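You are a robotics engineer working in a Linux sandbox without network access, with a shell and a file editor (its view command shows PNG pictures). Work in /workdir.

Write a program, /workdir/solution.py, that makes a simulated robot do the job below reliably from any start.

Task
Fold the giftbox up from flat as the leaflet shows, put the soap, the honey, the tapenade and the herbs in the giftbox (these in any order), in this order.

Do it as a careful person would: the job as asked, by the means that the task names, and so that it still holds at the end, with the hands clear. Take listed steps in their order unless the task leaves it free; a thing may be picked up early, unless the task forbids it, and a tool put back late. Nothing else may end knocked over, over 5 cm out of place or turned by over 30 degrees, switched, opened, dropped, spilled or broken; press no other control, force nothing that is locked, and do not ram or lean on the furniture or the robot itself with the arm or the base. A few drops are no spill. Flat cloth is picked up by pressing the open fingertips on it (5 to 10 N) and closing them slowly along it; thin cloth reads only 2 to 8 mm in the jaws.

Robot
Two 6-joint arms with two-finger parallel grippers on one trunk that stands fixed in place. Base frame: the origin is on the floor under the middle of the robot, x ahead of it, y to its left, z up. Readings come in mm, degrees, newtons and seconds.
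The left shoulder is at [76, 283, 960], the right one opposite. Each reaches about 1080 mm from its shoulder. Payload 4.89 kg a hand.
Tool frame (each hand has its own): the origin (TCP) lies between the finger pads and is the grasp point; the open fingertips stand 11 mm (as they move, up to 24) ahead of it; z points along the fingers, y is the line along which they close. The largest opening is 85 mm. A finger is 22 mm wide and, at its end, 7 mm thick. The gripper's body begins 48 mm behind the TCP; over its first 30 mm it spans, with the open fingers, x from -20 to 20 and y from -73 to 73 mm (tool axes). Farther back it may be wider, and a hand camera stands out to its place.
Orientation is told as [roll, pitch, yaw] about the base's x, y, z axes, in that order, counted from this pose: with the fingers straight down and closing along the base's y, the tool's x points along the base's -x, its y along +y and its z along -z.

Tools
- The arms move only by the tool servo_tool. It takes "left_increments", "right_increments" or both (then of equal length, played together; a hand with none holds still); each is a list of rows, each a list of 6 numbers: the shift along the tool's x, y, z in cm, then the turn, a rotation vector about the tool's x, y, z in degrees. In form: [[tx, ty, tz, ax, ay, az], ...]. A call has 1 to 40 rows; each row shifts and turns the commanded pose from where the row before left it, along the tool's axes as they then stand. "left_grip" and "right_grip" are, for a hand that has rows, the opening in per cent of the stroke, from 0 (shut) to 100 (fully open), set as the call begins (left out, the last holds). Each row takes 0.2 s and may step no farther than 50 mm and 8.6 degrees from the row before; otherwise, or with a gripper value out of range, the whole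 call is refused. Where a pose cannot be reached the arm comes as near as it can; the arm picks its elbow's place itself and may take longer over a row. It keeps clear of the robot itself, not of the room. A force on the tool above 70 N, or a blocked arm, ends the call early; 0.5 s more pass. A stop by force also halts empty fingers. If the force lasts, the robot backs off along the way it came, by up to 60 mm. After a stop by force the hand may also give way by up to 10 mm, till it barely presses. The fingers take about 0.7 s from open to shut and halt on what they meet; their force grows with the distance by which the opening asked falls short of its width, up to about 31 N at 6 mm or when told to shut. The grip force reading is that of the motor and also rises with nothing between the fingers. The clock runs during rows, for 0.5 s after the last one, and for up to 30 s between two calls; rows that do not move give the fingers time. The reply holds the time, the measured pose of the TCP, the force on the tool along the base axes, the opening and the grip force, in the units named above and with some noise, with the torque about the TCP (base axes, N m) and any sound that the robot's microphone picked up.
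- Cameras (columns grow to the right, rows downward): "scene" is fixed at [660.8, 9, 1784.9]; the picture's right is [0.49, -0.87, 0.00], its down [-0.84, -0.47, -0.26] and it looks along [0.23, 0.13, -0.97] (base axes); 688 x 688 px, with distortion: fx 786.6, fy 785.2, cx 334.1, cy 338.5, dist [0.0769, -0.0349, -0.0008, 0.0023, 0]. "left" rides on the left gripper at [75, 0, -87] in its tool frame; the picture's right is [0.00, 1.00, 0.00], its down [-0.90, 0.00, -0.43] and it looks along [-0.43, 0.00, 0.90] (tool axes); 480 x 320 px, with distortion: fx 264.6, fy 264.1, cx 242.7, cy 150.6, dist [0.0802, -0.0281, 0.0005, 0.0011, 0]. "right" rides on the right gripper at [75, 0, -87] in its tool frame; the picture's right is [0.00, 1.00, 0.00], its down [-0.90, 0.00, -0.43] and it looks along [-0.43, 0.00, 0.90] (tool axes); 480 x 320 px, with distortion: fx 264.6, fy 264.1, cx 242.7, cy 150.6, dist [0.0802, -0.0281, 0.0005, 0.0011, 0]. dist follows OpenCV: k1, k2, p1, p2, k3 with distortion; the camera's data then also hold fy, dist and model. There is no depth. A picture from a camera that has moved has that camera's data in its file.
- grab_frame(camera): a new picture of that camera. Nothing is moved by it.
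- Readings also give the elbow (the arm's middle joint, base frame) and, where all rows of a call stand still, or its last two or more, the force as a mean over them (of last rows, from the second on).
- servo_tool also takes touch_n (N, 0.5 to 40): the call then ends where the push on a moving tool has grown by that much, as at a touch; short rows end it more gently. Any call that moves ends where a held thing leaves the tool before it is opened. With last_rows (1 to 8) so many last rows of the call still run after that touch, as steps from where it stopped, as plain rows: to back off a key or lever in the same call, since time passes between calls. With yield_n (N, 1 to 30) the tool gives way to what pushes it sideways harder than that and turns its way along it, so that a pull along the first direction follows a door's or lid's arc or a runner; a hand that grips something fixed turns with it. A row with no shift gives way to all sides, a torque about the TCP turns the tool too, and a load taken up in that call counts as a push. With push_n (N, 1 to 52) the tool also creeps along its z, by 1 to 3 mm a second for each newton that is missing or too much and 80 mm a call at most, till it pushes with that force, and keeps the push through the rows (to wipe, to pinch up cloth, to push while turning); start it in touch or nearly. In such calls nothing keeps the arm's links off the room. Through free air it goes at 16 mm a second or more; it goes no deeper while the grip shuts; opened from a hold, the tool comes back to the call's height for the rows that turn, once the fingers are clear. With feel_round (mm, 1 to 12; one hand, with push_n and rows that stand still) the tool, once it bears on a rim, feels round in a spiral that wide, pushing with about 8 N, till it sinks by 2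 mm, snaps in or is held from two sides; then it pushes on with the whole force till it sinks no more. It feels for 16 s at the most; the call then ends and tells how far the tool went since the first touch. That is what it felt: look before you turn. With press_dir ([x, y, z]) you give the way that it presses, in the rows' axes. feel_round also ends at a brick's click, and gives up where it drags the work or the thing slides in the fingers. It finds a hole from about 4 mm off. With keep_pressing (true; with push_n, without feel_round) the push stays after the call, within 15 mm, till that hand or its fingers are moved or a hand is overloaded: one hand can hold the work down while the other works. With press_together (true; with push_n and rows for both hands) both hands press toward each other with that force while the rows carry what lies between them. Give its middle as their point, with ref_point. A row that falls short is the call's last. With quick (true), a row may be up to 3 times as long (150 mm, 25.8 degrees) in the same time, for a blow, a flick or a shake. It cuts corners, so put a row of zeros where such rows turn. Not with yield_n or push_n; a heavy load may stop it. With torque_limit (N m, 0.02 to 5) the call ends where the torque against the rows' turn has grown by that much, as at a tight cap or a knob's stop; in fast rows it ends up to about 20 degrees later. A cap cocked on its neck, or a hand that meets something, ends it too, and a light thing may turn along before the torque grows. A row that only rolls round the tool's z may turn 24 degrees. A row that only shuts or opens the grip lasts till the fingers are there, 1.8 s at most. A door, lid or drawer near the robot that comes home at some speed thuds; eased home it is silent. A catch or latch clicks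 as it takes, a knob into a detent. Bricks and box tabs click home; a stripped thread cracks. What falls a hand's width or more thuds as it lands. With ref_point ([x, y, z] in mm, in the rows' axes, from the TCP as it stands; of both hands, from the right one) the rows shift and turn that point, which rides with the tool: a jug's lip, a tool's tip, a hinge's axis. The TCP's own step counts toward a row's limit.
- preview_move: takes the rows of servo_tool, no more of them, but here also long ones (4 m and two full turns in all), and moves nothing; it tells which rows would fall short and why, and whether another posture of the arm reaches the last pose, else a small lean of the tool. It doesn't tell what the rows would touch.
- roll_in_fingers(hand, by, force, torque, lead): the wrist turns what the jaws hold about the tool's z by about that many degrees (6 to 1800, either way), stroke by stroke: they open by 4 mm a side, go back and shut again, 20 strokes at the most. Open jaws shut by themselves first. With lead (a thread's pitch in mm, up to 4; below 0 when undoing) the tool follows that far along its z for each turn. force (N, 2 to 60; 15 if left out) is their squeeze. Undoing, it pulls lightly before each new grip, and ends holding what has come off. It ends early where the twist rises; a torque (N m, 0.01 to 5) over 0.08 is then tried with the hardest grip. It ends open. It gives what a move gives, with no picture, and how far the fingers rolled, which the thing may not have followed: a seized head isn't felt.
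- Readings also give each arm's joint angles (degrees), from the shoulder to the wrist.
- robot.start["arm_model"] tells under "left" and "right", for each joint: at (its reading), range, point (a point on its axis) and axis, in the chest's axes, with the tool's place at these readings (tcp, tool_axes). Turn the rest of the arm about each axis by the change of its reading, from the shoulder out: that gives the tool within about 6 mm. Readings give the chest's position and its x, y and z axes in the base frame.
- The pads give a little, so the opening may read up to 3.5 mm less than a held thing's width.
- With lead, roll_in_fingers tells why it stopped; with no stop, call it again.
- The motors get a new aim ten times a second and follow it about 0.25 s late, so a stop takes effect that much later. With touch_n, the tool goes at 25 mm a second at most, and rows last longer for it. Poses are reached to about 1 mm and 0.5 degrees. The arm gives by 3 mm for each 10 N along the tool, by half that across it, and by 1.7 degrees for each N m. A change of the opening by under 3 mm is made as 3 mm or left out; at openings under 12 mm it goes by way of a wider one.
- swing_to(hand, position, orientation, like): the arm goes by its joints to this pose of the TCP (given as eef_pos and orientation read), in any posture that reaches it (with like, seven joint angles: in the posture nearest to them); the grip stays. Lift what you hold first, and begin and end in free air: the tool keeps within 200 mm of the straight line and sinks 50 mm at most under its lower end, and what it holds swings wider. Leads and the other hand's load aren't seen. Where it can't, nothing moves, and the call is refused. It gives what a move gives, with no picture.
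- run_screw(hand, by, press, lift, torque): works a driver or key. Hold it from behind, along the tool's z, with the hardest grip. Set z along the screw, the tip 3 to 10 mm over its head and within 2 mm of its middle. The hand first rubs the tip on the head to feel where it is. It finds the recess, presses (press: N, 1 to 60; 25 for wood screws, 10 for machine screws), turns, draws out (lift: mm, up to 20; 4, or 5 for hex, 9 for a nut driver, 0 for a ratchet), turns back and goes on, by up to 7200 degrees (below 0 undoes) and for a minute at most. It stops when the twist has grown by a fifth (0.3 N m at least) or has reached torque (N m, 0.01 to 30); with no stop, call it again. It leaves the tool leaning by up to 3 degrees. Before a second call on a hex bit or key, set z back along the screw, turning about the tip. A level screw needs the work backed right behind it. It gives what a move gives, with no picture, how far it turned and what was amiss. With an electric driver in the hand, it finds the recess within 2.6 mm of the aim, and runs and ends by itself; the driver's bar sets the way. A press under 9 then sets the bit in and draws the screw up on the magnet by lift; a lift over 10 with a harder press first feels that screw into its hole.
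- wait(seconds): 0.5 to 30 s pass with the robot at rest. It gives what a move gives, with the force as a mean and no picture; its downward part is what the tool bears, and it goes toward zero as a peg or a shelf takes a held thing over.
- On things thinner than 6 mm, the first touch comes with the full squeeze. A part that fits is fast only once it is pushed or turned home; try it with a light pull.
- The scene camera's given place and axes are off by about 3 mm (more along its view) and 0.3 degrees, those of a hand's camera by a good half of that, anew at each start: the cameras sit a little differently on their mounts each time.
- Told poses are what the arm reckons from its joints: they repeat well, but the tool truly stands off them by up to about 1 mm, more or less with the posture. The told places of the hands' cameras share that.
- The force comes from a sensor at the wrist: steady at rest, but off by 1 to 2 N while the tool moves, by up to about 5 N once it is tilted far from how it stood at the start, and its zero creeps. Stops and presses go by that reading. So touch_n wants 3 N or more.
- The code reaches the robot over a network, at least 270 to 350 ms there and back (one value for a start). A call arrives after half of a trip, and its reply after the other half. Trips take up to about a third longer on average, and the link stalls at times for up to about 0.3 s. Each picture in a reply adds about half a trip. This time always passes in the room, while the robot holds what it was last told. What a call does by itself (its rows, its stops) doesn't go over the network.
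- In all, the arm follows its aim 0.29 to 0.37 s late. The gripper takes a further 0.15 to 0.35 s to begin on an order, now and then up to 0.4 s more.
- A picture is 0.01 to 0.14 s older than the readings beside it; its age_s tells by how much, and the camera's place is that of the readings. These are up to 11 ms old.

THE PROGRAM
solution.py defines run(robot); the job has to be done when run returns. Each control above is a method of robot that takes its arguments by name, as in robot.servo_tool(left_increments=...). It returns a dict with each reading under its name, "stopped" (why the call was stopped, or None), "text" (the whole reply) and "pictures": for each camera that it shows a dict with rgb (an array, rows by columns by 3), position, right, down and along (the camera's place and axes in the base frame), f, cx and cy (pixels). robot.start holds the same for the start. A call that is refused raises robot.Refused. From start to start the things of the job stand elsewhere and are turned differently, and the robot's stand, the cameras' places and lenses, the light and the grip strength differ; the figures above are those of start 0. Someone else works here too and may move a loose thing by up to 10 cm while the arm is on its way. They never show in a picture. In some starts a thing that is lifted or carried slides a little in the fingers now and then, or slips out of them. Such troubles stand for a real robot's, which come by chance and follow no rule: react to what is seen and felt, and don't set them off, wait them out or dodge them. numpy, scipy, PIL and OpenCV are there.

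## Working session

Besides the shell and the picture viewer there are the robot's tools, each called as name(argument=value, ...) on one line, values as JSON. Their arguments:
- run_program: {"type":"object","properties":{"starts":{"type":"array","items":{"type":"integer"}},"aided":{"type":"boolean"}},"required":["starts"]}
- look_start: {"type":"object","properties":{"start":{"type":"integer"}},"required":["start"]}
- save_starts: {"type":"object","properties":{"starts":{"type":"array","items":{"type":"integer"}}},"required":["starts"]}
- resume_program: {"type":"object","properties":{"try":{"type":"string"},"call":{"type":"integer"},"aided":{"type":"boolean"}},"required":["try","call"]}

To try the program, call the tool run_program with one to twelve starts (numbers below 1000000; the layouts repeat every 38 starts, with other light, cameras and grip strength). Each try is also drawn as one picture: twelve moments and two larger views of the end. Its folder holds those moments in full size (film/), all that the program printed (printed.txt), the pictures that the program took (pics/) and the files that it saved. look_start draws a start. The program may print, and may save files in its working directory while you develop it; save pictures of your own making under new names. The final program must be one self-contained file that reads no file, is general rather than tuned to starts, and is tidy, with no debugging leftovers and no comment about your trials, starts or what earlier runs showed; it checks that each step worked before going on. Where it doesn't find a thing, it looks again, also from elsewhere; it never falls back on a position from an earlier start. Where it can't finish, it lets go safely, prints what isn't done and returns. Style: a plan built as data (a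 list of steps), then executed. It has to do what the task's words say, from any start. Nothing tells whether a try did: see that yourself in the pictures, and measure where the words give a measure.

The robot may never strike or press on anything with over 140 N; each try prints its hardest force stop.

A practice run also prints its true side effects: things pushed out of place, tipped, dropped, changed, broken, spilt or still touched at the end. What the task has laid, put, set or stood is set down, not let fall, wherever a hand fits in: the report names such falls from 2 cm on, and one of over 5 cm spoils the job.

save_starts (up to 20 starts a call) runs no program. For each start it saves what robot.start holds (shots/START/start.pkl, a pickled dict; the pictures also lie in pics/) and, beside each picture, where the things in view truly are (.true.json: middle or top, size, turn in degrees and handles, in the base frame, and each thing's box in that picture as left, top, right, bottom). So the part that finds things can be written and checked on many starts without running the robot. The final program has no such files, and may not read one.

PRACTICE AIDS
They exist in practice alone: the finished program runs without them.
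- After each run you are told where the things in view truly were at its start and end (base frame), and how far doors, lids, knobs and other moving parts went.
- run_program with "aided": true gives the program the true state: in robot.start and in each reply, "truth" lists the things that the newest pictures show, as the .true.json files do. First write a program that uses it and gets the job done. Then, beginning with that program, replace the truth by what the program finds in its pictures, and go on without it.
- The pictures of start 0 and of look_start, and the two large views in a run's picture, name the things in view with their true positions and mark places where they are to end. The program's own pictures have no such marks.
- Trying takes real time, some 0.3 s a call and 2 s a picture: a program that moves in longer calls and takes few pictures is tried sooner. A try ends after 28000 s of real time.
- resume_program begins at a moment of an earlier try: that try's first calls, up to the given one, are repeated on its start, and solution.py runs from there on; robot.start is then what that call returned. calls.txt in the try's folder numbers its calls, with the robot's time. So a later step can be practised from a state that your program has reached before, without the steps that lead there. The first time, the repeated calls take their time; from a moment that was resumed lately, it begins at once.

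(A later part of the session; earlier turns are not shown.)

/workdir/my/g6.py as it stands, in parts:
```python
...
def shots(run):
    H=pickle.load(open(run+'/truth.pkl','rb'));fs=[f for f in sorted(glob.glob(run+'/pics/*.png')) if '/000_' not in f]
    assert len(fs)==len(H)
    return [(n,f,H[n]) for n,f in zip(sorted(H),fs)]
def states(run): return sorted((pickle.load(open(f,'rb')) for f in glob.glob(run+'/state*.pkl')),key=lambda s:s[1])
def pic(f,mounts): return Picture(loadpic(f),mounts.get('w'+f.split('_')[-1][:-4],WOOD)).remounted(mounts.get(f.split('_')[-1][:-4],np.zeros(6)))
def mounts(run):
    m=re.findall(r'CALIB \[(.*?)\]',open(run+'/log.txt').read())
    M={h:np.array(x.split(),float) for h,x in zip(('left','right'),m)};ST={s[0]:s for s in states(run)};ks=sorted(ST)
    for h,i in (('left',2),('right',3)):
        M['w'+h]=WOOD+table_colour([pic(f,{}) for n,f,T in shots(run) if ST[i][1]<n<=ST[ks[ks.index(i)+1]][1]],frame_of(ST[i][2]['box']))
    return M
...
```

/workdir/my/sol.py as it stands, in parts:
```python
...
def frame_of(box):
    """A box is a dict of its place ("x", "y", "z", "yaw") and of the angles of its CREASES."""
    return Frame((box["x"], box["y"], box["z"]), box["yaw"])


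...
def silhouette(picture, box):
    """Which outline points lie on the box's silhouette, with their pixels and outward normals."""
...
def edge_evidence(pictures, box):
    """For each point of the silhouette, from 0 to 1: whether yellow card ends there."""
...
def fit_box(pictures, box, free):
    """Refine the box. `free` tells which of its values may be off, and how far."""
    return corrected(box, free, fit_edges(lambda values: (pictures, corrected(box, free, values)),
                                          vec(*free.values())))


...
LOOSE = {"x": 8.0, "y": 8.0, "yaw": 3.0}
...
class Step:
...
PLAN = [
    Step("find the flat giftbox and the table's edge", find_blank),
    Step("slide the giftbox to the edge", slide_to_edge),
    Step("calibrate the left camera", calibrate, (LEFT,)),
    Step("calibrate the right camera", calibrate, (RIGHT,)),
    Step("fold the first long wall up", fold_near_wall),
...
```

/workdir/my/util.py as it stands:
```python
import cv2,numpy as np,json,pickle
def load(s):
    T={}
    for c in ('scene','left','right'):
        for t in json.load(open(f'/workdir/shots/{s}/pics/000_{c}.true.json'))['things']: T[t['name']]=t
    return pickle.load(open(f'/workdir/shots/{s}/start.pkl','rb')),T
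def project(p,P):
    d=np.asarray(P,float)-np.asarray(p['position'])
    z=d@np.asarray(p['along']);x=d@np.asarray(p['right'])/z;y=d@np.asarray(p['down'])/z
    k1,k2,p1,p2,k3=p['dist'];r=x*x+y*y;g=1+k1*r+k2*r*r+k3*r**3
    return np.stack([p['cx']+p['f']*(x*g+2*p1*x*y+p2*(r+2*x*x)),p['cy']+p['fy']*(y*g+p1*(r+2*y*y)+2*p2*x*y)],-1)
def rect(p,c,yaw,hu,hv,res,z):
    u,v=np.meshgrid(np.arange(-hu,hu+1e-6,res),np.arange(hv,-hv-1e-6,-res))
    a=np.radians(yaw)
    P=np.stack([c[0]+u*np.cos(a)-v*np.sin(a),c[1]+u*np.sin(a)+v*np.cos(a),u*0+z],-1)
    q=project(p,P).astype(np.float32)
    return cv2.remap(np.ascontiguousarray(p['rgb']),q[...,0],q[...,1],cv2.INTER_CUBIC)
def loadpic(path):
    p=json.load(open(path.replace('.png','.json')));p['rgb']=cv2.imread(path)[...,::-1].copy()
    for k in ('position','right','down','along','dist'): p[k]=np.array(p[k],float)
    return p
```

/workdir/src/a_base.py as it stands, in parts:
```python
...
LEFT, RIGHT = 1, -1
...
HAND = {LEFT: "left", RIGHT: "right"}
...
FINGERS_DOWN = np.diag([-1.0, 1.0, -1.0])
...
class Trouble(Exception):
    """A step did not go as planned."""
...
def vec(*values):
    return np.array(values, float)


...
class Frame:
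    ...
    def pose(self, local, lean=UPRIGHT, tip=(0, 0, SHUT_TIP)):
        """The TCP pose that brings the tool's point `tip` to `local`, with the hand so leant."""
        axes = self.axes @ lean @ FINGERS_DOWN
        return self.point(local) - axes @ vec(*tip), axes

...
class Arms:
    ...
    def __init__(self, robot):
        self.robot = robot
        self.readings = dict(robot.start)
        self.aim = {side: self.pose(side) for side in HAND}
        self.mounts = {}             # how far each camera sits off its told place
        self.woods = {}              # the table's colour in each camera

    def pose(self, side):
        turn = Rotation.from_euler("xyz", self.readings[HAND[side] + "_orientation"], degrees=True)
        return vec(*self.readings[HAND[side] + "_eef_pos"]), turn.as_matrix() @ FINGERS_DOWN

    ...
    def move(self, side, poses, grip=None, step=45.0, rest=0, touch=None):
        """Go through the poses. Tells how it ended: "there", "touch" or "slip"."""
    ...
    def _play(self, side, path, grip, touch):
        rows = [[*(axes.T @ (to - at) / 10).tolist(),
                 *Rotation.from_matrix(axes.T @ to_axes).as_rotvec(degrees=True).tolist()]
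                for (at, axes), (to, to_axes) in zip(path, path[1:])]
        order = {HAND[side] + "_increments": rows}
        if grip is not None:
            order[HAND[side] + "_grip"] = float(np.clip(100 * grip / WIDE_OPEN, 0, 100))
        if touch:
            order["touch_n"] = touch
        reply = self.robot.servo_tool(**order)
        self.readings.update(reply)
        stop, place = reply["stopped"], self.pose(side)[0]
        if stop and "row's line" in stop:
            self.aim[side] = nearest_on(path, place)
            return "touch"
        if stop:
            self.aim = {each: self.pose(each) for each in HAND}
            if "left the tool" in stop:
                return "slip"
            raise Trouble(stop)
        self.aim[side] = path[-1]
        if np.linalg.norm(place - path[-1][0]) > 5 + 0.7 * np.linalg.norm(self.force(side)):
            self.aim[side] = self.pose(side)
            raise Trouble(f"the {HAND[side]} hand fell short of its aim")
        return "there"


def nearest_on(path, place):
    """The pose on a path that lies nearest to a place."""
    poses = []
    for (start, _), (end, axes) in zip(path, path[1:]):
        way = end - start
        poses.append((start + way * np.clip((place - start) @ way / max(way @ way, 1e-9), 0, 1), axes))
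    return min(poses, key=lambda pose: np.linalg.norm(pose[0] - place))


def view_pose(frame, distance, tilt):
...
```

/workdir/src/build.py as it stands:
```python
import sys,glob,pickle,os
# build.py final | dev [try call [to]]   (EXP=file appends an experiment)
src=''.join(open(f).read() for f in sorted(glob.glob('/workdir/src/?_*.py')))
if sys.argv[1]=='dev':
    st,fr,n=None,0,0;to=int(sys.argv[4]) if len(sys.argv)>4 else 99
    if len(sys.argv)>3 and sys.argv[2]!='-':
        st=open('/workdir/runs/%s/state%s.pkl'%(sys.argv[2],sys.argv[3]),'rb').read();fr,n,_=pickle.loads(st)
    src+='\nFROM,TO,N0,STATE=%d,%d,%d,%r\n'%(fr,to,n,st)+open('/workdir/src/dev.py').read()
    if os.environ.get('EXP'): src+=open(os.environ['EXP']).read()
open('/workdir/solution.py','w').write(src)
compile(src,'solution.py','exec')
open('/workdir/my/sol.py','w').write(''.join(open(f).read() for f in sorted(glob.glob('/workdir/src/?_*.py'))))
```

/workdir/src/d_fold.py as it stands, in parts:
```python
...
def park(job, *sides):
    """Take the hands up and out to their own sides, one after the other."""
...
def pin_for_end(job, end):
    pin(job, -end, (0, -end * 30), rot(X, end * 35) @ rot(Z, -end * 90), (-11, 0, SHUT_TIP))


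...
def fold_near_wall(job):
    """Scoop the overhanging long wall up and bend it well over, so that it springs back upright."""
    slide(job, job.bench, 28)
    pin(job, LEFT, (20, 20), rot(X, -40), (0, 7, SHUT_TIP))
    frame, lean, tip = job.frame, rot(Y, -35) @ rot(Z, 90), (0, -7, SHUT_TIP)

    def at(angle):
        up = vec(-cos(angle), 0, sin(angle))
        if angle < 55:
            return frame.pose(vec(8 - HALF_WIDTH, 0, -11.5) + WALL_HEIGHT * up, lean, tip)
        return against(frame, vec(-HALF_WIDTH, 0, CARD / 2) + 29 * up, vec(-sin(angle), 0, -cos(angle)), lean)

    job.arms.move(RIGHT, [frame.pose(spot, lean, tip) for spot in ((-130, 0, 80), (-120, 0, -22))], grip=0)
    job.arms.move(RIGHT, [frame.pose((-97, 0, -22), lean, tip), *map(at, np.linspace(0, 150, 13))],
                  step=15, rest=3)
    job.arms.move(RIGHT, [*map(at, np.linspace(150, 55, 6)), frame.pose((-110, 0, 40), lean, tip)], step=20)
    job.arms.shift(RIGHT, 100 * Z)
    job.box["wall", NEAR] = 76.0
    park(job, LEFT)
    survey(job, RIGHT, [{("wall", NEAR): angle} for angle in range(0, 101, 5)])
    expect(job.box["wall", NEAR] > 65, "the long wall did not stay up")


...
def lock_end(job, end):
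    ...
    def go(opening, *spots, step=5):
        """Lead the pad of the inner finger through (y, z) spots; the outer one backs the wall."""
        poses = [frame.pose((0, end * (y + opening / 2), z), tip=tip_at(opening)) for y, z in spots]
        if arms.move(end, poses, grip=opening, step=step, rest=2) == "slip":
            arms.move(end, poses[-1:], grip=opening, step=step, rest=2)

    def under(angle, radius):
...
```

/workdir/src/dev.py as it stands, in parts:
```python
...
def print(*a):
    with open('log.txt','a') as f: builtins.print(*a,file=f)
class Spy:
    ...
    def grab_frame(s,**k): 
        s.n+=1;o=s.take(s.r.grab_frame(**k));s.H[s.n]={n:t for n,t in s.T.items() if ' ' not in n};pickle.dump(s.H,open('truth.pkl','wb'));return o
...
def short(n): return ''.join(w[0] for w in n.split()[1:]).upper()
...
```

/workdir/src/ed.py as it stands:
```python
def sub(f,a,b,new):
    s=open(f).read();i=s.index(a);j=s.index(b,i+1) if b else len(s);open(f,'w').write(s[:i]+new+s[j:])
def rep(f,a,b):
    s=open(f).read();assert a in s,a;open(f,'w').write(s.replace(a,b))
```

```bash
cd /workdir/runs; for r in 030_start5 030_start8 030_start4 030_start16 030_start22 030_start33; do echo $r; grep  "STEP 11" -B1 -A17 $r/log.txt | sed -n 1,19p | cut -c1-170; done
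```

```text
030_start5
  SURVEYr q0.98 [625.6  51.9 765. ] -1.0 w-1=69 w+1=73 o+1=42 o-1=43 ERR [-1.4 -0.1  0. ] -0.0 BW=72 FW=68 LBE=82 LFE=85 LOW=41 RBE=81 RFE=90 ROW=41
STEP 11 roll the left end wall over and lock it call 148 t 333.7
 .149 r [619.2 -37.8 834.5] F [ 0.  -0.9 -0.7] w 52.4 oF -0.3 
 .150 r [620.  -37.8 831.7] F [ 0.5 -0.9  3.6] w 44.4 oF -0.2 
 .151 r [620.1 -34.5 827.7] F [ 0.1 -1.2  2.9] w 34.4 oF -0.3 
 .152 r [619.7 -24.5 822.9] F [-0.4 -0.5  4.5] w 24.8 oF 0.0 
 .153 r [620.2 -23.4 816.5] F [-0.6 -1.2 10.3] w 24.8 oF -0.7 
 .154 r [620.1 -23.7 816.1] F [ 0.1 -0.5 14.5] w 25.2 oF -0.6 
 .155 l [627.  191.8 999.3] F [-0.2 -0.3 -0.6] w 85.2 oF 14.7 
  PIN q0.43 [626.3  54.  765. ] -0.9 w-1=69 w+1=73 o+1=42 o-1=43 ERR [-0.7  1.   0. ] 0.1
  TROUBLE Trouble('the giftbox has moved')
Trouble when trying to roll the left end wall over and lock it: the giftbox has moved.
 .157 l [579.4 399.5 998.7] F [-0.4 -0.1 -0.5] w 85.2 oF 14.4 
 .158 r [619.7 -22.8 817.1] F [ 0.  -1.2 -0.4] w 44.0 oF -0.8 
Trouble when trying to roll the left end wall over and lock it: the right hand fell short of its aim.
 .159 r [619.5 -22.8 816.2] F [ 0.4 -0.5 -0.2] w 54.0 oF -0.8 
 .160 r [ 581.3 -302.2  992.1] F [ 0.  -0.8 -0.3] w 54.0 oF -0.6 
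Trouble when trying to roll the left end wall over and lock it: the right hand fell short of its aim.
 .161 r [ 581.3 -301.9  992.1] F [ 0.  -0.8 -0.7] w 64.0 oF -0.3 
030_start8
  SURVEYr q0.99 [676.9  53.  764.7] -0.4 w-1=69 w+1=74 o+1=41 o-1=43 ERR [-0.1  0.  -0.3] 0.6 BW=71 FW=69 LBE=83 LFE=85 LOW=40 RBE=82 RFE=90 ROW=42
STEP 11 roll the left end wall over and lock it call 158 t 376.7
 .159 r [672.5 -36.8 834.3] F [-0.1  0.3  0.5] w 52.5 oF -0.4 
 .160 r [672.8 -36.4 831.4] F [-0.2 -0.3  4.3] w 44.4 oF -0.1 
 .161 r [672.6 -33.5 827. ] F [ 0.5 -0.7  3.2] w 34.6 oF 0.1 
 .162 r [672.7 -24.3 821.8] F [-0.2  0.4  3.5] w 25.2 oF -0.2 
 .163 r [673.2 -22.8 816.5] F [-0.8 -0.4 12. ] w 24.8 oF 0.0 
 .164 l [678.3 193.5 997.6] F [-0.1  1.   0.2] w 85.0 oF 11.5 
  PIN q0.44 [677.9  56.1 764.7] -0.5 w-1=69 w+1=74 o+1=41 o-1=43 ERR [ 0.9  3.1 -0.3] 0.5
  TROUBLE Trouble('the giftbox has moved')
Trouble when trying to roll the left end wall over and lock it: the giftbox has moved.
 .166 l [578.3 400.3 998.8] F [-0.1  0.4  0.1] w 85.0 oF 11.4 
 .167 r [672.6 -22.  817.8] F [0.3 0.4 3.8] w 45.8 oF -0.1 
 .168 r [ 578.3 -300.2  997. ] F [-0.6  0.5 -0.4] w 43.8 oF -0.5 
 .169 l [ 603.4  -22.5 1025.4] F [ 0.6 -0.2  0.2] w 85.0 oF -0.6 
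 .171 l [ 696.8  128.3 1035.9] F [0.2 0.3 0.3] w 85.0 oF -0.7 
  SURVEYl q0.99 [677.7  53.  764.7] -0.5 w-1=74 w+1=77 o+1=37 o-1=42 ERR [ 0.7 -0.  -0.3] 0.5 BW=76 FW=75 LBE=83 LFE=85 LOW=38 RBE=82 RFE=90 ROW=41
STEP 11 roll the left end wall over and lock it call 172 t 414.9
 .173 l [577.3 400.5 999.3] F [ 0.4 -0.5  0. ] w 85.0 oF -0.1 
030_start4
  SURVEYr q0.95 [676.6  50.6 764.8] -1.0 w-1=71 w+1=74 o+1=40 o-1=42 ERR [ 1.6  0.6 -0.2] -0.0 BW=70 FW=71 LBE=87 LFE=83 LOW=41 RBE=84 RFE=82 ROW=39
STEP 11 roll the left end wall over and lock it call 176 t 402.6
 .177 r [671.8 -39.1 834.5] F [ 0.1 -1.1 -0.3] w 52.1 oF -0.2 
 .178 r [672.5 -39.2 831.8] F [ 0.2 -2.1  3.3] w 43.9 oF -0.3 
 .179 r [672.3 -36.  827.3] F [ 0.  -1.4  3.2] w 34.3 oF -0.2 
 .180 r [672.6 -26.8 822.3] F [ 0.1 -1.2  3.6] w 24.0 oF 0.1 
 .181 r [672.3 -25.4 814.8] F [0.  0.5 6.9] w 25.2 oF 0.1 
 .182 r [672.8 -25.1 813.7] F [-0.3 -1.7 12. ] w 26.9 oF 0.1 
 .183 l [679.3 192.5 999.7] F [0.7 0.4 0.3] w 84.7 oF 10.4 
  PIN q0.41 [677.   54.5 764.8] -0.2 w-1=71 w+1=74 o+1=40 o-1=42 ERR [ 1.   3.5 -0.2] 0.8
  TROUBLE Trouble('the giftbox has moved')
Trouble when trying to roll the left end wall over and lock it: the giftbox has moved.
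 .185 l [ 578.5  401.9 1000.1] F [0.3 0.3 0. ] w 84.7 oF 10.3 
 .186 r [672.4 -25.2 814.8] F [-0.6  0.1  3.5] w 43.7 oF 0.1 
 .187 r [ 577.8 -300.5  997.6] F [ 0.4 -1.3 -0.8] w 43.2 oF 0.3 
 .188 l [ 601.7  -22.5 1028.2] F [0.9 0.8 1.5] w 84.7 oF -1.0 
 .190 l [ 695.8  127.  1037.7] F [-0.1 -0.2  0.2] w 84.7 oF -0.5 
  SURVEYl q0.91 [664.3  23.6 764.8] 10.2 w-1=78 w+1=76 o+1=36 o-1=44 ERR [-0.7  0.6 -0.2] 0.2 BW=76 FW=76 LBE=87 LFE=83 LOW=41 RBE=84 RFE=82 ROW=36
STEP 11 roll the left end wall over and lock it call 191 t 440.0
030_start16
  SURVEYr q0.97 [674.4  51.1 765.1] -1.2 w-1=70 w+1=73 o+1=43 o-1=40 ERR [-1.6  0.1  0.1] -0.2 BW=71 FW=69 LBE=82 LFE=84 LOW=41 RBE=80 RFE=88 ROW=40
STEP 11 roll the left end wall over and lock it call 162 t 371.9
 .163 r [669.  -41.5 835.5] F [ 0.3  0.  -0.5] w 52.1 oF -0.1 
 .164 r [669.7 -41.1 832.5] F [ 1.5 -0.5  2.8] w 44.0 oF -0.1 
 .165 r [669.3 -38.  829.1] F [-0.5  0.   3.7] w 35.3 oF -0.3 
 .166 r [669.5 -29.2 822.9] F [-0.2 -0.1  2.8] w 26.3 oF -0.3 
 .167 r [669.7 -28.  818.4] F [-1.1 -0.1 12.6] w 24.9 oF -0.4 
 .168 l [676.8 190.  998.9] F [ 0.8  0.4 -0.4] w 85.1 oF 12.2 
  PIN q0.47 [674.5  54.2 765.1] -0.9 w-1=70 w+1=73 o+1=43 o-1=40 ERR [-0.5  2.2  0.1] 0.1
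 .170 l [677.  242.1 805.5] F [ 0.9  0.4 -0.2] w 30.5 oF 8.9 
 .171 l [675.6 163.9 867.3] F [ 1.1  0.9 -0.1] w 30.5 oF 9.1 
 .172 l [674.9 130.3 833.5] F [1.8 0.8 1.5] w 30.5 oF 9.1 
 .173 l [675.1 129.3 822.3] F [0.6 1.5 2.9] w 27.7 oF 9.2 
 .174 l [674.7 132.3 808.9] F [ 0.8 -1.   0.7] w 21.6 oF 1.8 stopped in row 5 (left hand): the held thing left the tool
 .175 l [675.8 135.6 801.9] F [ 1.1 -1.7  1.6] w 21.6 oF 2.1 
 .176 l [676.3 134.7 799.6] F [-0.6 -3.4  9.3] w 19.3 oF 2.0 
 .177 l [676.5 136.4 799.2] F [-2.  -4.2 10.3] w 16.5 oF 2.2 
 .178 l [676.6 139.5 799.5] F [ 2.8 -1.5  5.5] w 6.4 oF 1.8 
 .179 l [676.6 139.4 799.5] F [ 0.9  0.3 -0.5] w 80.1 oF 3.1 
030_start22
  SURVEYr q0.95 [625.1  51.8 765. ] 0.4 w-1=71 w+1=73 o+1=40 o-1=40 ERR [0.1 0.8 0. ] 0.4 BW=70 FW=72 LBE=88 LFE=81 LOW=40 RBE=84 RFE=82 ROW=39
STEP 11 roll the left end wall over and lock it call 158 t 361.1
 .159 r [621.6 -40.2 835.3] F [ 0.1  0.8 -0.1] w 52.5 oF 0.8 
 .160 r [622.3 -40.3 832.5] F [1.1 0.6 2.6] w 44.5 oF 0.8 
 .161 r [621.5 -37.4 828.7] F [ 0.2 -0.1  3.6] w 34.6 oF 1.1 
 .162 r [620.9 -27.4 822.8] F [-0.4  0.7  3.3] w 25.9 oF 0.9 
 .163 r [621.5 -26.9 816.5] F [0.6 1.  9.2] w 25.0 oF 0.9 
 .164 r [621.6 -26.8 816.1] F [-0.4  0.1 14.9] w 25.3 oF 0.9 
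 .165 l [623.8 192.5 999.9] F [0.3 0.2 0.4] w 85.1 oF 14.8 
  PIN q0.42 [626.7  54.8 765. ] 1.3 w-1=71 w+1=73 o+1=40 o-1=40 ERR [1.7 2.8 0. ] 1.3
  TROUBLE Trouble('the giftbox has moved')
Trouble when trying to roll the left end wall over and lock it: the giftbox has moved.
 .167 l [ 579.2  401.  1000.3] F [-0.4  0.4  0.4] w 85.1 oF 13.3 
 .168 r [621.7 -26.4 818.3] F [0.1 0.6 3.7] w 45.4 oF 0.5 
Trouble when trying to roll the left end wall over and lock it: the right hand fell short of its aim.
 .169 r [621.9 -26.  819.5] F [-0.6  1.2  3.3] w 57.3 oF 0.7 
 .170 r [ 577.5 -300.8  991.4] F [-0.2  0.4 -0.2] w 54.7 oF 0.1 
Trouble when trying to roll the left end wall over and lock it: the right hand fell short of its aim.
 .171 r [ 577.6 -300.5  991.3] F [-0.2  0.5 -0.4] w 64.6 oF 0.1 
030_start33
  SURVEYr q0.99 [673.2  48.7 764.8] -1.3 w-1=76 w+1=71 o+1=42 o-1=42 ERR [ 0.2 -0.3 -0.2] -0.3 BW=74 FW=71 LBE=88 LFE=82 LOW=42 RBE=83 RFE=83 ROW=40
STEP 11 roll the left end wall over and lock it call 172 t 385.4
 .173 r [667.  -42.1 834. ] F [-0.1 -0.1  0.4] w 52.4 oF -0.7 
 .174 r [668.2 -41.7 832.2] F [-0.5 -0.2  4.5] w 44.4 oF -0.9 
 .175 r [668.  -38.7 828.2] F [ 0.  -1.1  4. ] w 35.6 oF -1.0 
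 .176 r [667.7 -29.5 822.5] F [-0.3 -1.   5. ] w 26.0 oF -0.9 
 .177 r [668.1 -28.1 815.1] F [-0.5  0.8  7.3] w 27.2 oF -1.1 
 .178 r [668.6 -28.  814.7] F [ 0.2  0.3 12.4] w 26.0 oF -0.9 
 .179 l [676.5 189.8 999.6] F [-0.3  0.5  0.2] w 85.2 oF 11.9 
  PIN q0.33 [680.8  47.4 764.8] 2.1 w-1=76 w+1=71 o+1=42 o-1=42 ERR [11.8  3.4 -0.2] 0.1
  TROUBLE Trouble('the giftbox has moved')
Trouble when trying to roll the left end wall over and lock it: the giftbox has moved.
 .181 l [ 579.7  401.7 1000.3] F [ 0.1  0.1 -1.2] w 85.2 oF 11.5 
 .182 r [668.1 -27.5 815.5] F [-0.2 -0.4  0.8] w 44.0 oF -0.9 
Trouble when trying to roll the left end wall over and lock it: the right hand fell short of its aim.
 .183 r [668.1 -27.5 815.6] F [ 0.1 -0.4  0.7] w 53.6 oF -0.7 
 .184 r [ 582.2 -301.2  993.6] F [0.4 0.7 0.2] w 54.0 oF -0.2 
Trouble when trying to roll the left end wall over and lock it: the right hand fell short of its aim.
 .185 r [ 582.2 -301.1  993.5] F [0.1 0.3 0.1] w 64.0 oF -0.2 
```

```bash
cd /workdir/my; cat g6.py; cat s.py; cat l.sh; cat ../src/ed.py
```

```text
from util import *
import glob,re,sys
from sol import *
np.set_printoptions(precision=1,suppress=True,linewidth=200)
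def shots(run):
    H=pickle.load(open(run+'/truth.pkl','rb'));fs=[f for f in sorted(glob.glob(run+'/pics/*.png')) if '/000_' not in f]
    assert len(fs)==len(H)
    return [(n,f,H[n]) for n,f in zip(sorted(H),fs)]
def states(run): return sorted((pickle.load(open(f,'rb')) for f in glob.glob(run+'/state*.pkl')),key=lambda s:s[1])
def pic(f,mounts): return Picture(loadpic(f),mounts.get('w'+f.split('_')[-1][:-4],WOOD)).remounted(mounts.get(f.split('_')[-1][:-4],np.zeros(6)))
def mounts(run):
    m=re.findall(r'CALIB \[(.*?)\]',open(run+'/log.txt').read())
    M={h:np.array(x.split(),float) for h,x in zip(('left','right'),m)};ST={s[0]:s for s in states(run)};ks=sorted(ST)
    for h,i in (('left',2),('right',3)):
        M['w'+h]=WOOD+table_colour([pic(f,{}) for n,f,T in shots(run) if ST[i][1]<n<=ST[ks[ks.index(i)+1]][1]],frame_of(ST[i][2]['box']))
    return M
def surveys(run):
    L=open(run+'/log.txt').read().splitlines();S={n:(f,T) for n,f,T in shots(run)};step=0
    for i,l in enumerate(L):
        if l.startswith('STEP'): step=int(l.split()[1])
        if 'SURVEY' in l:
            n=int([x for x in L[:i] if x.startswith(' .')][-1].split()[0][1:])
            yield step,[S[n-1][0],S[n+1][0]],S[n+1][1],l
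if __name__=='__main__':
  ims=[]
  for run in sorted(glob.glob('/workdir/runs/028*')):
    M=mounts(run);box=states(run)[-1][2]['box']
    for step,fs,T,l in surveys(run):
        if step<13: continue
        ps=[pic(f,M) for f in fs];g=T['giftbox'];true=Frame((*g['centre'][:2],box['z']),g['yaw']%180-90)
        b={**placed(box,true),('wall',NEAR):88,('wall',FAR):88};b['x']+=2
        b=fit_box(ps,b,LOOSE);print(step,(frame_of(b).origin-true.origin)[:2],'%.1f %.2f'%(b['yaw']-true.yaw,edge_evidence(ps,b).mean()),end=' | ')
        if step==13+(4 if '20' in run else 0):
            for p in ps:
                im=cv2.cvtColor(np.uint8(np.clip(p.yellow*170,0,255)),cv2.COLOR_GRAY2BGR);c=p.project(true.origin).astype(int);x0,y0=max(c[0]-120,0),max(c[1]-80,0)
                im=cv2.resize(im[y0:y0+160,x0:x0+240],None,fx=2,fy=2)
                for q in silhouette(p,placed(b,true))[1]: cv2.circle(im,tuple(((q-(x0,y0))*2+.5).round().astype(int).tolist()),1,(0,0,255),-1)
                ims.append(im)
    print()
  cv2.imwrite('v.jpg',np.vstack([np.hstack(ims[0::2]),np.hstack(ims[1::2])]))
# summary of the last N runs
import sys,glob,re,numpy as np
for d in sorted(glob.glob('/workdir/runs/*'))[-int(sys.argv[1]):]:
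    L=open(d+'/log.txt').read().splitlines();step=None;q=[];err=[];m=[];ins=[];pin=[];w=[];ev=[];lock=[];F=0
    for i,l in enumerate(L):
        if l.startswith('STEP'): step=l.split()[1]
        if l.startswith(' .'):
            call=l.split()[0];f=np.linalg.norm(np.array(re.search(r'F \[(.*?)\]',l)[1].split(),float))
            if f>F: F,at=f,step
        if 'SURVEY' in l:
            q.append(float(re.search(r'q(\S+)',l)[1]));e=re.search(r'ERR \[(.*?)\]',l)
            if e and int(step)>3: err.append((np.abs(np.array(e[1].split(),float)).max(),step))
        if ' PIN' in l: pin.append(float(re.search(r'q(\S+)',l)[1]))
        if 'WATCH' in l: w.append(float(re.search(r'q(\S+)',l)[1]))
        if 'FIT2' in l: m.append(re.search(r' m 0(\S+)| m (1)',l)[1] or '1');m[-1]+='L'*('tip 90' in l)
        if 'INSIDE' in l: ins.append(l.split()[int(step)-13])
        if 'TROUBLE' in l or 'TEXT' in l: ev.append('   step %s call %s %s'%(step,call,l.strip()[:150]))
    print(d[14:],'surv',len(q),'q',min(q or [0]),'err %.1f@%s'%max(err or [(0,0)]),'pin',min(pin or [0]),'watch',min(w or [0]),'fit',*m,'in',*ins,'F %.0f@%s'%(F,at),L[-1][:60])
    for e in ev: print(e)
# l.sh N [regex]: condensed logs of the last N runs
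for d in $(ls -d /workdir/runs/* | tail -${1:-1}); do echo "== $(basename $d)"; grep -v '^ \.' $d/log.txt | grep -E "${2:-.}" | sed 's/  */ /g;s/\[ /[/g;s/ \]/]/g;s/^\(STEP [0-9]*\) .* call/\1 call/'; done
def sub(f,a,b,new):
    s=open(f).read();i=s.index(a);j=s.index(b,i+1) if b else len(s);open(f,'w').write(s[:i]+new+s[j:])
def rep(f,a,b):
    s=open(f).read();assert a in s,a;open(f,'w').write(s.replace(a,b))
```

```bash
cd /workdir/my; cat > h1.py <<'E'
from g6 import *
ims=[]
for run in sorted(glob.glob('/workdir/runs/030*')):
    M=mounts(run);S={n:(f,T) for n,f,T in shots(run)}
    for st in states(run):
        if st[0]!=11: continue
        n=min(k for k in S if k>st[1]);f,T=S[n];p=pic(f,M);box=st[2]['box'];g=T['giftbox']
        out=[]
        for ch in ({},{('wall',1):88,('wall',-1):88},{('wall',1):88,('wall',-1):88,**{('ear',a,b):89 for a in (1,-1) for b in (1,-1)}}):
            b=fit_box([p],{**box,**ch},LOOSE)
            out+=['q%.2f'%edge_evidence([p],b).mean(),(frame_of(b).origin-g['centre'])[:2],'%.1f'%(b['yaw']-(g['yaw']%180-90))]
        print(run[-8:],n,'moved',(np.array(g['centre'])-frame_of(box).origin)[:2],'%.1f'%(g['yaw']%180-90-box['yaw']),*out)
        if len(ims)<4 and st[1]==min(s[1] for s in states(run) if s[0]==11):
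            im=cv2.imread(f)
            for q in silhouette(p,b)[1]: cv2.circle(im,tuple(q.round().astype(int).tolist()),1,(255,0,0),-1)
            ims.append(im)
cv2.imwrite('v.jpg',np.vstack([np.hstack(ims[0::2]),np.hstack(ims[1::2])]))
E
python3 h1.py
```

```text
_start16 169 moved [0.6 0.9] 0.2 q0.48 [-0.4  2.1] 0.2 q0.96 [-0.9  1.9] 0.1 q0.96 [-0.9  1.9] 0.1
_start22 166 moved [-0.1  0.2] -0.4 q0.43 [-0.1  2.7] 0.6 q0.92 [0.6 2.4] 0.9 q0.92 [0.6 2.3] 0.9
_start22 183 moved [1. 0.] 0.5 q0.45 [-0.4  0.6] -0.4 q0.92 [0.2 0.7] -0.1 q0.92 [0.2 0.7] -0.1
_start24 175 moved [-2.9 -1. ] -2.1 q0.56 [6.2 0.6] 2.9 q0.81 [0.4 0.8] 0.4 q0.81 [0.4 0.8] 0.4
_start24 205 moved [-0.3 -1.7] 0.7 q0.55 [-6.6  4.7] -4.4 q0.95 [-0.2  2.9] -0.5 q0.95 [-0.2  2.9] -0.5
_start33 180 moved [-4.2 -4.7] 3.3 q0.33 [11.8  3.5] 0.1 q0.79 [2.  3.2] 1.2 q0.79 [2.  3.2] 1.2
_start33 197 moved [-0.3  1. ] -0.5 q0.65 [-8.5 -3.4] -2.8 q0.95 [-0.  -0.9] 0.5 q0.95 [-0. -1.] 0.6
0_start4 184 moved [-0.6  0.4] 0.0 q0.41 [1.2 3.5] 0.8 q0.95 [-0.7  3. ] 0.2 q0.95 [-0.7  2.9] 0.2
0_start4 199 moved [-1.3 -0.6] -0.2 q0.60 [5.  1.9] 2.5 q0.95 [-0.4  0.7] 0.3 q0.95 [-0.4  0.7] 0.3
0_start5 156 moved [1.4 1.1] 0.0 q0.43 [-0.7  1. ] 0.1 q0.89 [-0.  1.] 0.4 q0.89 [-0.  1.] 0.4
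0_start5 173 moved [-0.2 -0.3] -0.1 q0.44 [-0.8  0.5] 0.2 q0.88 [-0.4  0.6] 0.5 q0.88 [-0.4  0.7] 0.5
0_start8 165 moved [ 0.1 -0. ] -0.6 q0.45 [-0.8  2.9] -0.2 q0.95 [0.6 2.7] 0.5 q0.95 [0.6 2.6] 0.5
0_start8 181 moved [-0.7  0. ] -0.5 q0.58 [-8.   0.5] -2.7 q0.95 [0.6 0.7] 0.7 q0.95 [0.6 0.7] 0.7
0_start9 184 moved [-0.1 -0.5] -0.2 q0.44 [1.1 2.9] 0.4 q0.96 [0.3 2.6] 0.2 q0.96 [0.4 2.6] 0.2
0_start9 201 moved [ 0.2 -0.5] -0.1 q0.63 [4.8 0.8] 2.1 q0.95 [-0.   0.9] 0.2 q0.95 [-0.   0.9] 0.2
```

View /workdir/my/v.jpg

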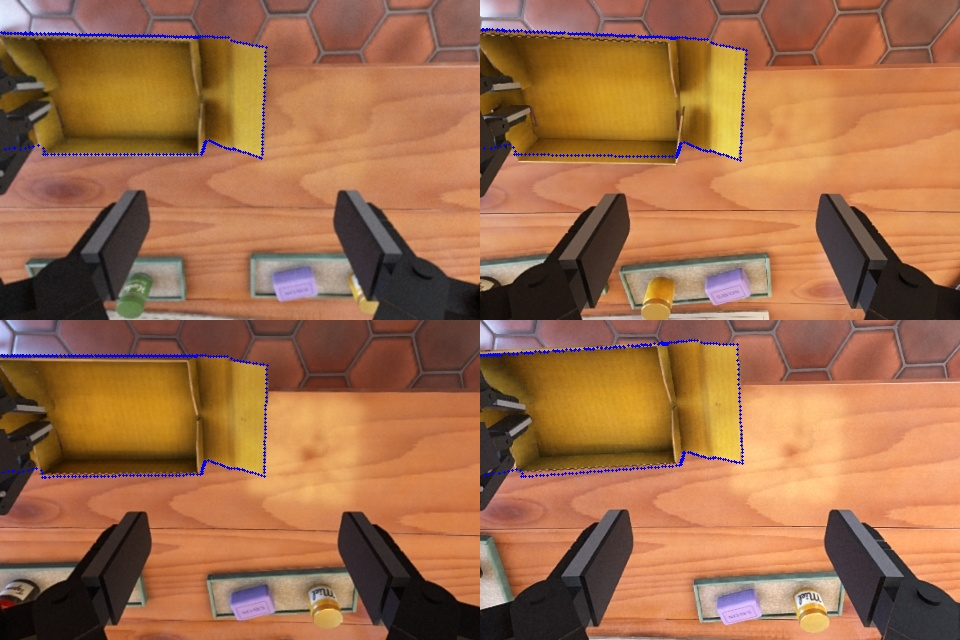

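```bash
cd /workdir/runs; for r in 030_start16 030_start24 030_start33 030_start5; do echo $r; grep -E "^STEP|SURVEY" $r/log.txt | sed -n '/STEP 4/,/STEP 11/p' | sed 's/.*ERR \[[^]]*\]//; s/^\(STEP [0-9]*\) .* call/\1 call/' | paste - - | cut -c1-150; done; grep "STEP 4" -A14 030_start16/log.txt | cut -c1-150
```

```text
030_start16
STEP 4 call 50 t 89.7	 -0.4 BW=75
STEP 5 call 66 t 131.1	 -0.2 BW=75
STEP 6 call 76 t 159.0	 -0.1 BW=75 FW=75
STEP 7 call 92 t 198.2	 -0.2 BW=71 FW=70 LBE=82 LFE=84
STEP 8 call 110 t 241.5	 -0.1 BW=71 FW=69 LBE=82 LFE=84 RBE=80 RFE=88
STEP 9 call 129 t 288.5	 0.1 BW=71 FW=69 LBE=82 LFE=84 RBE=80 RFE=88 ROW=40
STEP 10 call 145 t 329.2	 -0.2 BW=71 FW=69 LBE=82 LFE=84 LOW=41 RBE=80 RFE=88 ROW=40
STEP 11 call 162 t 371.9	
030_start24
STEP 4 call 46 t 83.1	 0.2 BW=75
STEP 5 call 62 t 122.7	 0.2 BW=75
STEP 6 call 72 t 150.7	 0.2 BW=75 FW=75
STEP 7 call 88 t 189.3	 0.2 BW=70 FW=71 LBE=81 LFE=85
STEP 8 call 106 t 232.0	 0.1 BW=72 FW=70 LBE=81 LFE=85 RBE=80 RFE=90
STEP 9 call 125 t 280.0	 0.1 BW=72 FW=70 LBE=81 LFE=85 RBE=80 RFE=90 ROW=41
STEP 10 call 141 t 318.3	 0.1 BW=72 FW=75 LBE=81 LFE=85 RBE=80 RFE=90 ROW=41
 0.1 BW=72 FW=75 LBE=81 LFE=85 LOW=40 RBE=80 RFE=90 ROW=41	STEP 11 call 168 t 388.0
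030_start33
STEP 4 call 50 t 87.0	 0.4 FW=76
STEP 5 call 66 t 126.0	 -0.2 FW=76
STEP 6 call 76 t 152.2	 -0.1 BW=75 FW=76
STEP 7 call 92 t 192.3	 -0.2 BW=70 FW=71 RBE=83 RFE=83
STEP 8 call 110 t 233.9	 -0.1 BW=70 FW=71 LBE=88 LFE=82 RBE=83 RFE=83
STEP 9 call 129 t 279.9	 0.2 BW=70 FW=71 LBE=88 LFE=82 LOW=42 RBE=82 RFE=83
STEP 10 call 145 t 317.7	 -0.4 BW=75 FW=71 LBE=88 LFE=82 LOW=42 RBE=82 RFE=83
 -0.3 BW=74 FW=71 LBE=88 LFE=82 LOW=42 RBE=83 RFE=83 ROW=40	STEP 11 call 172 t 385.4
030_start5
STEP 4 call 36 t 64.3	 0.3 BW=75
STEP 5 call 52 t 102.7	 0.4 BW=75
STEP 6 call 62 t 129.0	 0.5 BW=75 FW=73
STEP 7 call 78 t 167.6	 0.4 BW=70 FW=69 LBE=82 LFE=85
STEP 8 call 96 t 209.3	 0.5 BW=72 FW=68 LBE=82 LFE=85 RBE=81 RFE=90
STEP 9 call 115 t 255.4	 -0.2 BW=72 FW=68 LBE=82 LFE=85 RBE=81 RFE=90 ROW=42
STEP 10 call 131 t 292.9	 -0.0 BW=72 FW=68 LBE=82 LFE=85 LOW=41 RBE=81 RFE=90 ROW=41
STEP 11 call 148 t 333.7	
STEP 4 fold the first long wall up call 50 t 89.7
 .51 r [ 580.1 -300.1  999.8] F [-0.2  0.6  0.2] w 85.1 oF -0.1 
 .52 l [698.8  84.4 848.6] F [ 0.3 -0.8  0.7] w 0.0 oF 0.4 
 .53 l [699.1  85.1 794.9] F [ 0.1 -0.2  0.4] w 0.0 oF 0.4 
 .54 l [699.2  85.1 788.4] F [ 0.7 -0.5  1.3] w 0.0 oF 0.1 touch
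 .55 l [699.2  85.3 787.7] F [ 0.3 -0.4 19. ] w 0.0 oF -0.2 
 .56 r [681.  -85.2 999.9] F [ 0.1 -0.1  0.5] w 85.1 oF 20.9 
  PIN q0.95 [679.7  55.1 765.1] 0.4  ERR [-1.3  1.1  0.1] 0.4
 .58 r [539.1  54.9 759.2] F [-1.7  1.3 -0.8] w 0.0 oF 20.5 
 .59 r [627.7  54.8 803.6] F [-5.6  1.   3.1] w 0.0 oF 20.1 
 .60 r [549.   54.6 821.5] F [-1.2  1.3 -0.8] w 0.0 oF 20.6 
 .61 r [549.3  53.6 921.9] F [-1.7  1.2 -1.2] w 0.0 oF 20.2 
 .62 l [ 578.7  399.6 1000.5] F [ 0.3  0.  -0.2] w 0.0 oF -0.6 
 .63 r [ 605.3  129.7 1029.8] F [-1.4  0.8 -0.1] w 84.8 oF -0.3 
 .65 r [ 699.5  -20.2 1038.3] F [-0.2 -0.1  0.5] w 84.8 oF -0.2 
```

```bash
cd /workdir/src && python3 - <<'E'
from ed import *
rep('a_base.py','''        self.woods = {}              # the table's colour in each camera
''','''        self.woods = {}              # the table's colour in each camera
        self.clicks = 0              # heard so far
''')
sub('a_base.py','''        self.readings.update(reply)
''','def nearest_on','''        self.readings.update(reply)
        self.clicks += sum(line.count("click") for line in reply["text"].splitlines() if line.startswith("heard"))
        return self._stopped(side, path, reply["stopped"]) if reply["stopped"] else self._arrived(side, *path[-1])

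    def _arrived(self, side, place, axes):
        """A hand that bears on nothing shows where the robot truly aims it."""
        miss, force = self.pose(side)[0] - place, np.linalg.norm(self.force(side))
        self.aim[side] = place + (0.7 if force < 2.5 else 0) * miss, axes
        if np.linalg.norm(miss) > 15 + 0.7 * force:
            raise Trouble(f"the {HAND[side]} hand fell short of its aim")
        return "there"

    def _stopped(self, side, path, why):
        """Any stop but a touch relaxes both arms, so the other hand has to press anew."""
        if "row's line" in why:
            self.aim[side] = nearest_on(path, self.pose(side)[0])
            return "touch"
        pressing, self.aim = self.aim[-side], {each: self.pose(each) for each in HAND}
        if "left the tool" not in why:
            raise Trouble(why)
        if np.linalg.norm(pressing[0] - self.aim[-side][0]) > 2:
            self.move(-side, [pressing], rest=1)
        return "slip"


''')
rep('d_fold.py','''        if arms.move(end, poses, grip=opening, step=step, rest=2) == "slip":
            arms.move(end, poses[-1:], grip=opening, step=step, rest=2)
''','''        for way in (poses, *[poses[-1:]] * 4):
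            if arms.move(end, way, grip=opening, step=step, rest=2) == "there":
                break
''')
E
cat > /workdir/my/x2.py <<'E'

import inspect
def angles(job):
    s=job.arms.robot;o=s.grab_frame(camera='scene')
    extra=[l for l in o['text'].splitlines() if 'heard' in l]
    print('   ANG',' '.join('%s=%.1f'%(short(n),t['now']) for n,t in sorted(s.T.items()) if 'now' in t and n in s.fresh),extra);s.fresh=set()
def pin_by_ears(job,end): pin_for_end(job,-end)
def reach_test(job):
    a=job.arms;park(job,LEFT,RIGHT)
    try: a.move(LEFT,[(vec(1150,400,1100),FINGERS_DOWN)])
    except Trouble as e: print(e,a.readings['text'])
    try: park(job,LEFT)
    except Trouble as e: print(e)
PLAN.append(Step('reach',reach_test))
TRIES=1
E
cp d_fold.py /tmp/d_fold.bak
sed -i 's/np.linspace(0, 150, 13)/np.linspace(0, 168, 15)/; s/np.linspace(150, 55, 6)/np.linspace(168, 55, 7)/; s/job.box\["wall", NEAR\] = 76.0/job.box["wall", NEAR] = 88.0/' d_fold.py
EXP=/workdir/my/x2.py python3 build.py dev 030_start16 50 13
```

```text
(no output)
```

resume_program(try="030_start16", call=50, aided=true)

```text
start 16: the program ran to its end; ended at 243 s after 61 calls; force stops 0; side effects: none; picture: runs/032_start16/film.png
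truly, at the start (base frame, mm): giftbox middle [761.0, 229.0, 766.0], turned 97.0 degrees; soap middle [984.0, 270.0, 786.0], turned -75.0 degrees; giftbox inside top [757.0, 228.0, 767.0], turned 97.0 degrees; honey middle [984.0, 380.0, 796.0], turned -90.0 degrees; tapenade middle [986.0, -92.0, 796.0], turned -91.0 degrees; herbs middle [988.0, 18.0, 798.0], turned -91.0 degrees; giftbox left back ear middle [694.0, 105.0, 766.0], turned to 0.0 degrees (shut 90.0, open 0.0); giftbox right back ear middle [666.0, 333.0, 766.0], turned to 0.0 degrees (shut 90.0, open 0.0); giftbox left inner wall middle [780.0, 69.0, 766.0], turned to 0.0 degrees (shut 90.0, open 0.0); giftbox left wall top middle [777.0, 93.0, 766.0], turned to 0.0 degrees (shut 90.0, open 0.0); giftbox back wall middle [678.0, 219.0, 766.0], turned to 0.0 degrees (shut 90.0, open 0.0); giftbox left outer wall middle [774.0, 117.0, 766.0], turned to 0.0 degrees (shut 90.0, open 0.0); giftbox right outer wall middle [747.0, 341.0, 766.0], turned to 0.0 degrees (shut 90.0, open 0.0); giftbox right wall top middle [744.0, 365.0, 766.0], turned to 0.0 degrees (shut 90.0, open 0.0); giftbox right inner wall middle [742.0, 389.0, 766.0], turned to 0.0 degrees (shut 90.0, open 0.0); giftbox left front ear middle [856.0, 125.0, 766.0], turned to 0.0 degrees (shut 90.0, open 0.0)
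truly, at the end (base frame, mm): giftbox middle [677.0, 49.0, 766.0], turned -91.0 degrees; soap middle [984.0, 270.0, 786.0], turned -75.0 degrees; giftbox inside top [681.0, 49.0, 767.0], turned -91.0 degrees; honey middle [984.0, 380.0, 796.0], turned -90.0 degrees; tapenade middle [986.0, -92.0, 796.0], turned -91.0 degrees; herbs middle [988.0, 18.0, 798.0], turned -91.0 degrees; giftbox right inner wall middle [674.0, -112.0, 766.0], turned to 0.0 degrees (shut 90.0, open 0.0); giftbox left inner wall middle [680.0, 210.0, 766.0], turned to 0.0 degrees (shut 90.0, open 0.0); giftbox right front ear middle [603.0, -64.0, 784.0], turned to -10.7 degrees (shut 90.0, open 0.0); giftbox right wall top middle [674.0, -88.0, 766.0], turned to -0.0 degrees (shut 90.0, open 0.0); giftbox left wall top middle [679.0, 186.0, 766.0], turned to 0.0 degrees (shut 90.0, open 0.0); giftbox left front ear middle [637.0, 141.0, 793.0], turned to 84.2 degrees (shut 90.0, open 0.0); giftbox right outer wall middle [675.0, -64.0, 766.0], turned to 0.0 degrees (shut 90.0, open 0.0); giftbox left outer wall middle [679.0, 162.0, 766.0], turned to 0.0 degrees (shut 90.0, open 0.0); giftbox right back ear middle [746.0, -67.0, 785.0], turned to -11.7 degrees (shut 90.0, open 0.0); giftbox left back ear middle [719.0, 141.0, 792.0], turned to 80.7 degrees (shut 90.0, open 0.0)
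truly, parts that move: giftbox left back ear turns from 90 (shut) to 0 (open) degrees: 0 at the start, -27.7 to 151.8 on the way, 80.7 at the end; giftbox right back ear turns from 90 (shut) to 0 (open) degrees: 0 at the start, -27.7 to 0.2 on the way, -11.7 at the end; giftbox left inner wall turns from 90 (shut) to 0 (open) degrees: 0 at the start, 0 to 0 on the way, 0 at the end; giftbox left wall top turns from 90 (shut) to 0 (open) degrees: 0 at the start, 0 to 0 on the way, 0 at the end; giftbox back wall turns from 90 (shut) to 0 (open) degrees: 0 at the start, 0 to 150 on the way, 75.7 at the end; giftbox left outer wall turns from 90 (shut) to 0 (open) degrees: 0 at the start, 0 to 0.1 on the way, 0 at the end; giftbox right outer wall turns from 90 (shut) to 0 (open) degrees: 0 at the start, 0 to 0.2 on the way, 0 at the end; giftbox right wall top turns from 90 (shut) to 0 (open) degrees: 0 at the start, 0 to 0 on the way, -0 at the end
```

```bash
cd /workdir/runs; r=032_start16; grep -E "^STEP|SURVEY|TROUBLE" $r/log.txt | sed 's/.*ERR \[[^]]*\]//; s/^\(STEP [0-9]*\) .* call/\1 call/' | paste - - | cut -c1-150; grep -E "^ \.59 " $r/log.txt; grep "STEP 11" -A80 $r/log.txt | cut -c1-200
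```

```text
STEP 4 call 50 t 0	 -0.5 BW=80 LBE=-12 RBE=-12
STEP 5 call 66 t 128.9	 -0.1 BW=80 LBE=-12 RBE=-12
STEP 6 call 76 t 156.6	 0.0 BW=80 FW=79 LBE=-12 LFE=-11 RBE=-12 RFE=-11
STEP 7 call 92 t 195.6	 -0.2 BW=76 FW=73 LBE=81 LFE=84 RBE=-12 RFE=-11
  TROUBLE Trouble('an ear still sticks out')	
 .59 r [630.3  54.1 799.6] F [-7.1  0.1  8.7] w 0.0 oF 19.7 
```

```bash
cd /workdir/runs; r=032_start16; grep SURVEY $r/log.txt | cut -c1-200; cp /tmp/d_fold.bak ../src/d_fold.py; cd ../my; cat > h2.py <<'E'
from g6 import *
run='/workdir/runs/032_start16';st=states(run)[-1];box=st[2]['box'];c=st[2]['_cams'];M={**{k:np.array(v) for k,v in c[0].items()},**{'w'+k:np.float32(v) for k,v in c[1].items()}}
fs=[f for n,f,T in shots(run)][-2:];ps=[pic(f,M) for f in fs]
box={**box,('ear',1,1):87.,('ear',-1,1):87.};box=fit_box(ps,box,LOOSE)
for face in (1,-1): print([round(float(np.sum(edge_evidence(ps,{**box,('ear',face,1):a})-.6)),1) for a in (87,0,10,20)])
ims=[]
for f,p in zip(fs,ps):
    im=cv2.imread(f)
    for q in silhouette(p,box)[1]: cv2.circle(im,tuple(q.round().astype(int).tolist()),1,(255,0,0),-1)
    ims.append(im)
cv2.imwrite('v.jpg',np.hstack(ims))
E
python3 h2.py
```

```text
  SURVEYr q0.91 [679.1  55.  765.1] 0.5 w-1=81 ERR [-0.9  0.   0.1] -0.5 BW=80 LBE=-12 RBE=-12
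  SURVEYr q0.91 [676.4  48.9 765.1] -1.1 w+1=81 ERR [-1.6 -0.1  0.1] -0.1 BW=80 LBE=-12 RBE=-12
  SURVEYr q0.85 [675.9  49.4 765.1] -1.0 w-1=79 w+1=81 ERR [-1.1  0.4  0.1] 0.0 BW=80 FW=79 LBE=-12 LFE=-11 RBE=-12 RFE=-11
  SURVEYr q0.92 [676.   48.8 765.1] -1.2 w-1=73 w+1=78 ERR [-1.  -0.2  0.1] -0.2 BW=76 FW=73 LBE=81 LFE=84 RBE=-12 RFE=-11Traceback (most recent call last):
  File "/workdir/my/h2.py", line 3, in <module>
    fs=[f for n,f,T in shots(run)][-2:];ps=[pic(f,M) for f in fs]
                       ~~~~~^^^^^
  File "/workdir/my/g6.py", line 7, in shots
    assert len(fs)==len(H)
           ^^^^^^^^^^^^^^^
AssertionError
```

View /workdir/my/v.jpg

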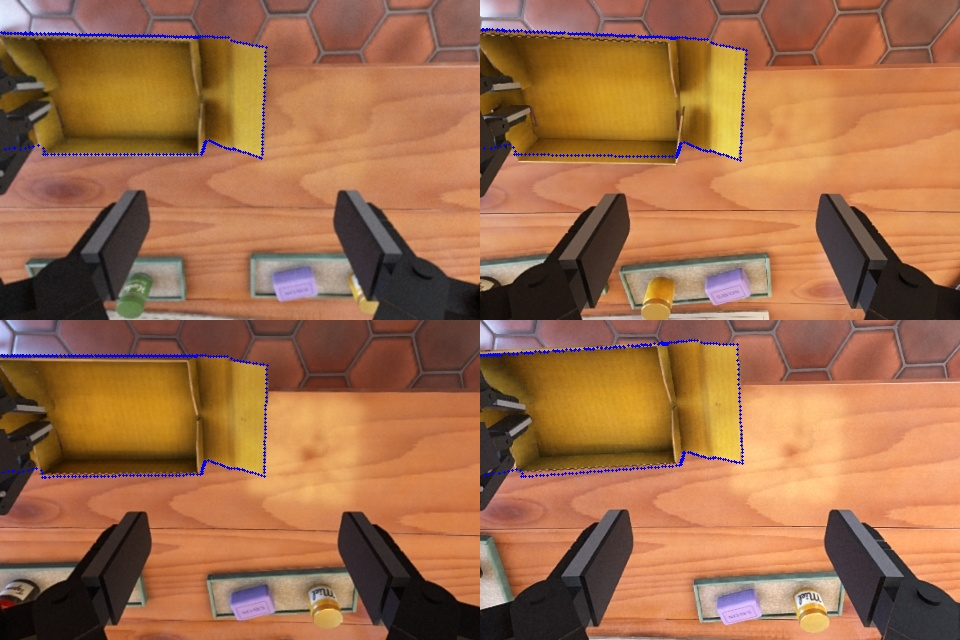

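```bash
cd /workdir/my; python3 - <<'E'
s=open('g6.py').read()
s=s.replace("    assert len(fs)==len(H)\n","    fs=fs[-len(H):]\n")
s=s.replace("def mounts(run):\n","def mounts(run):\n    c=states(run)[-1][2].get('_cams')\n    if c and len(c[0])==2: return {**{k:np.array(v) for k,v in c[0].items()},**{'w'+k:np.float32(v) for k,v in c[1].items()}}\n")
open('g6.py','w').write(s)
E
python3 h2.py
```

```text
[150.0, 111.2, 113.6, 119.6]
[150.0, 144.0, 145.5, 150.2]
```

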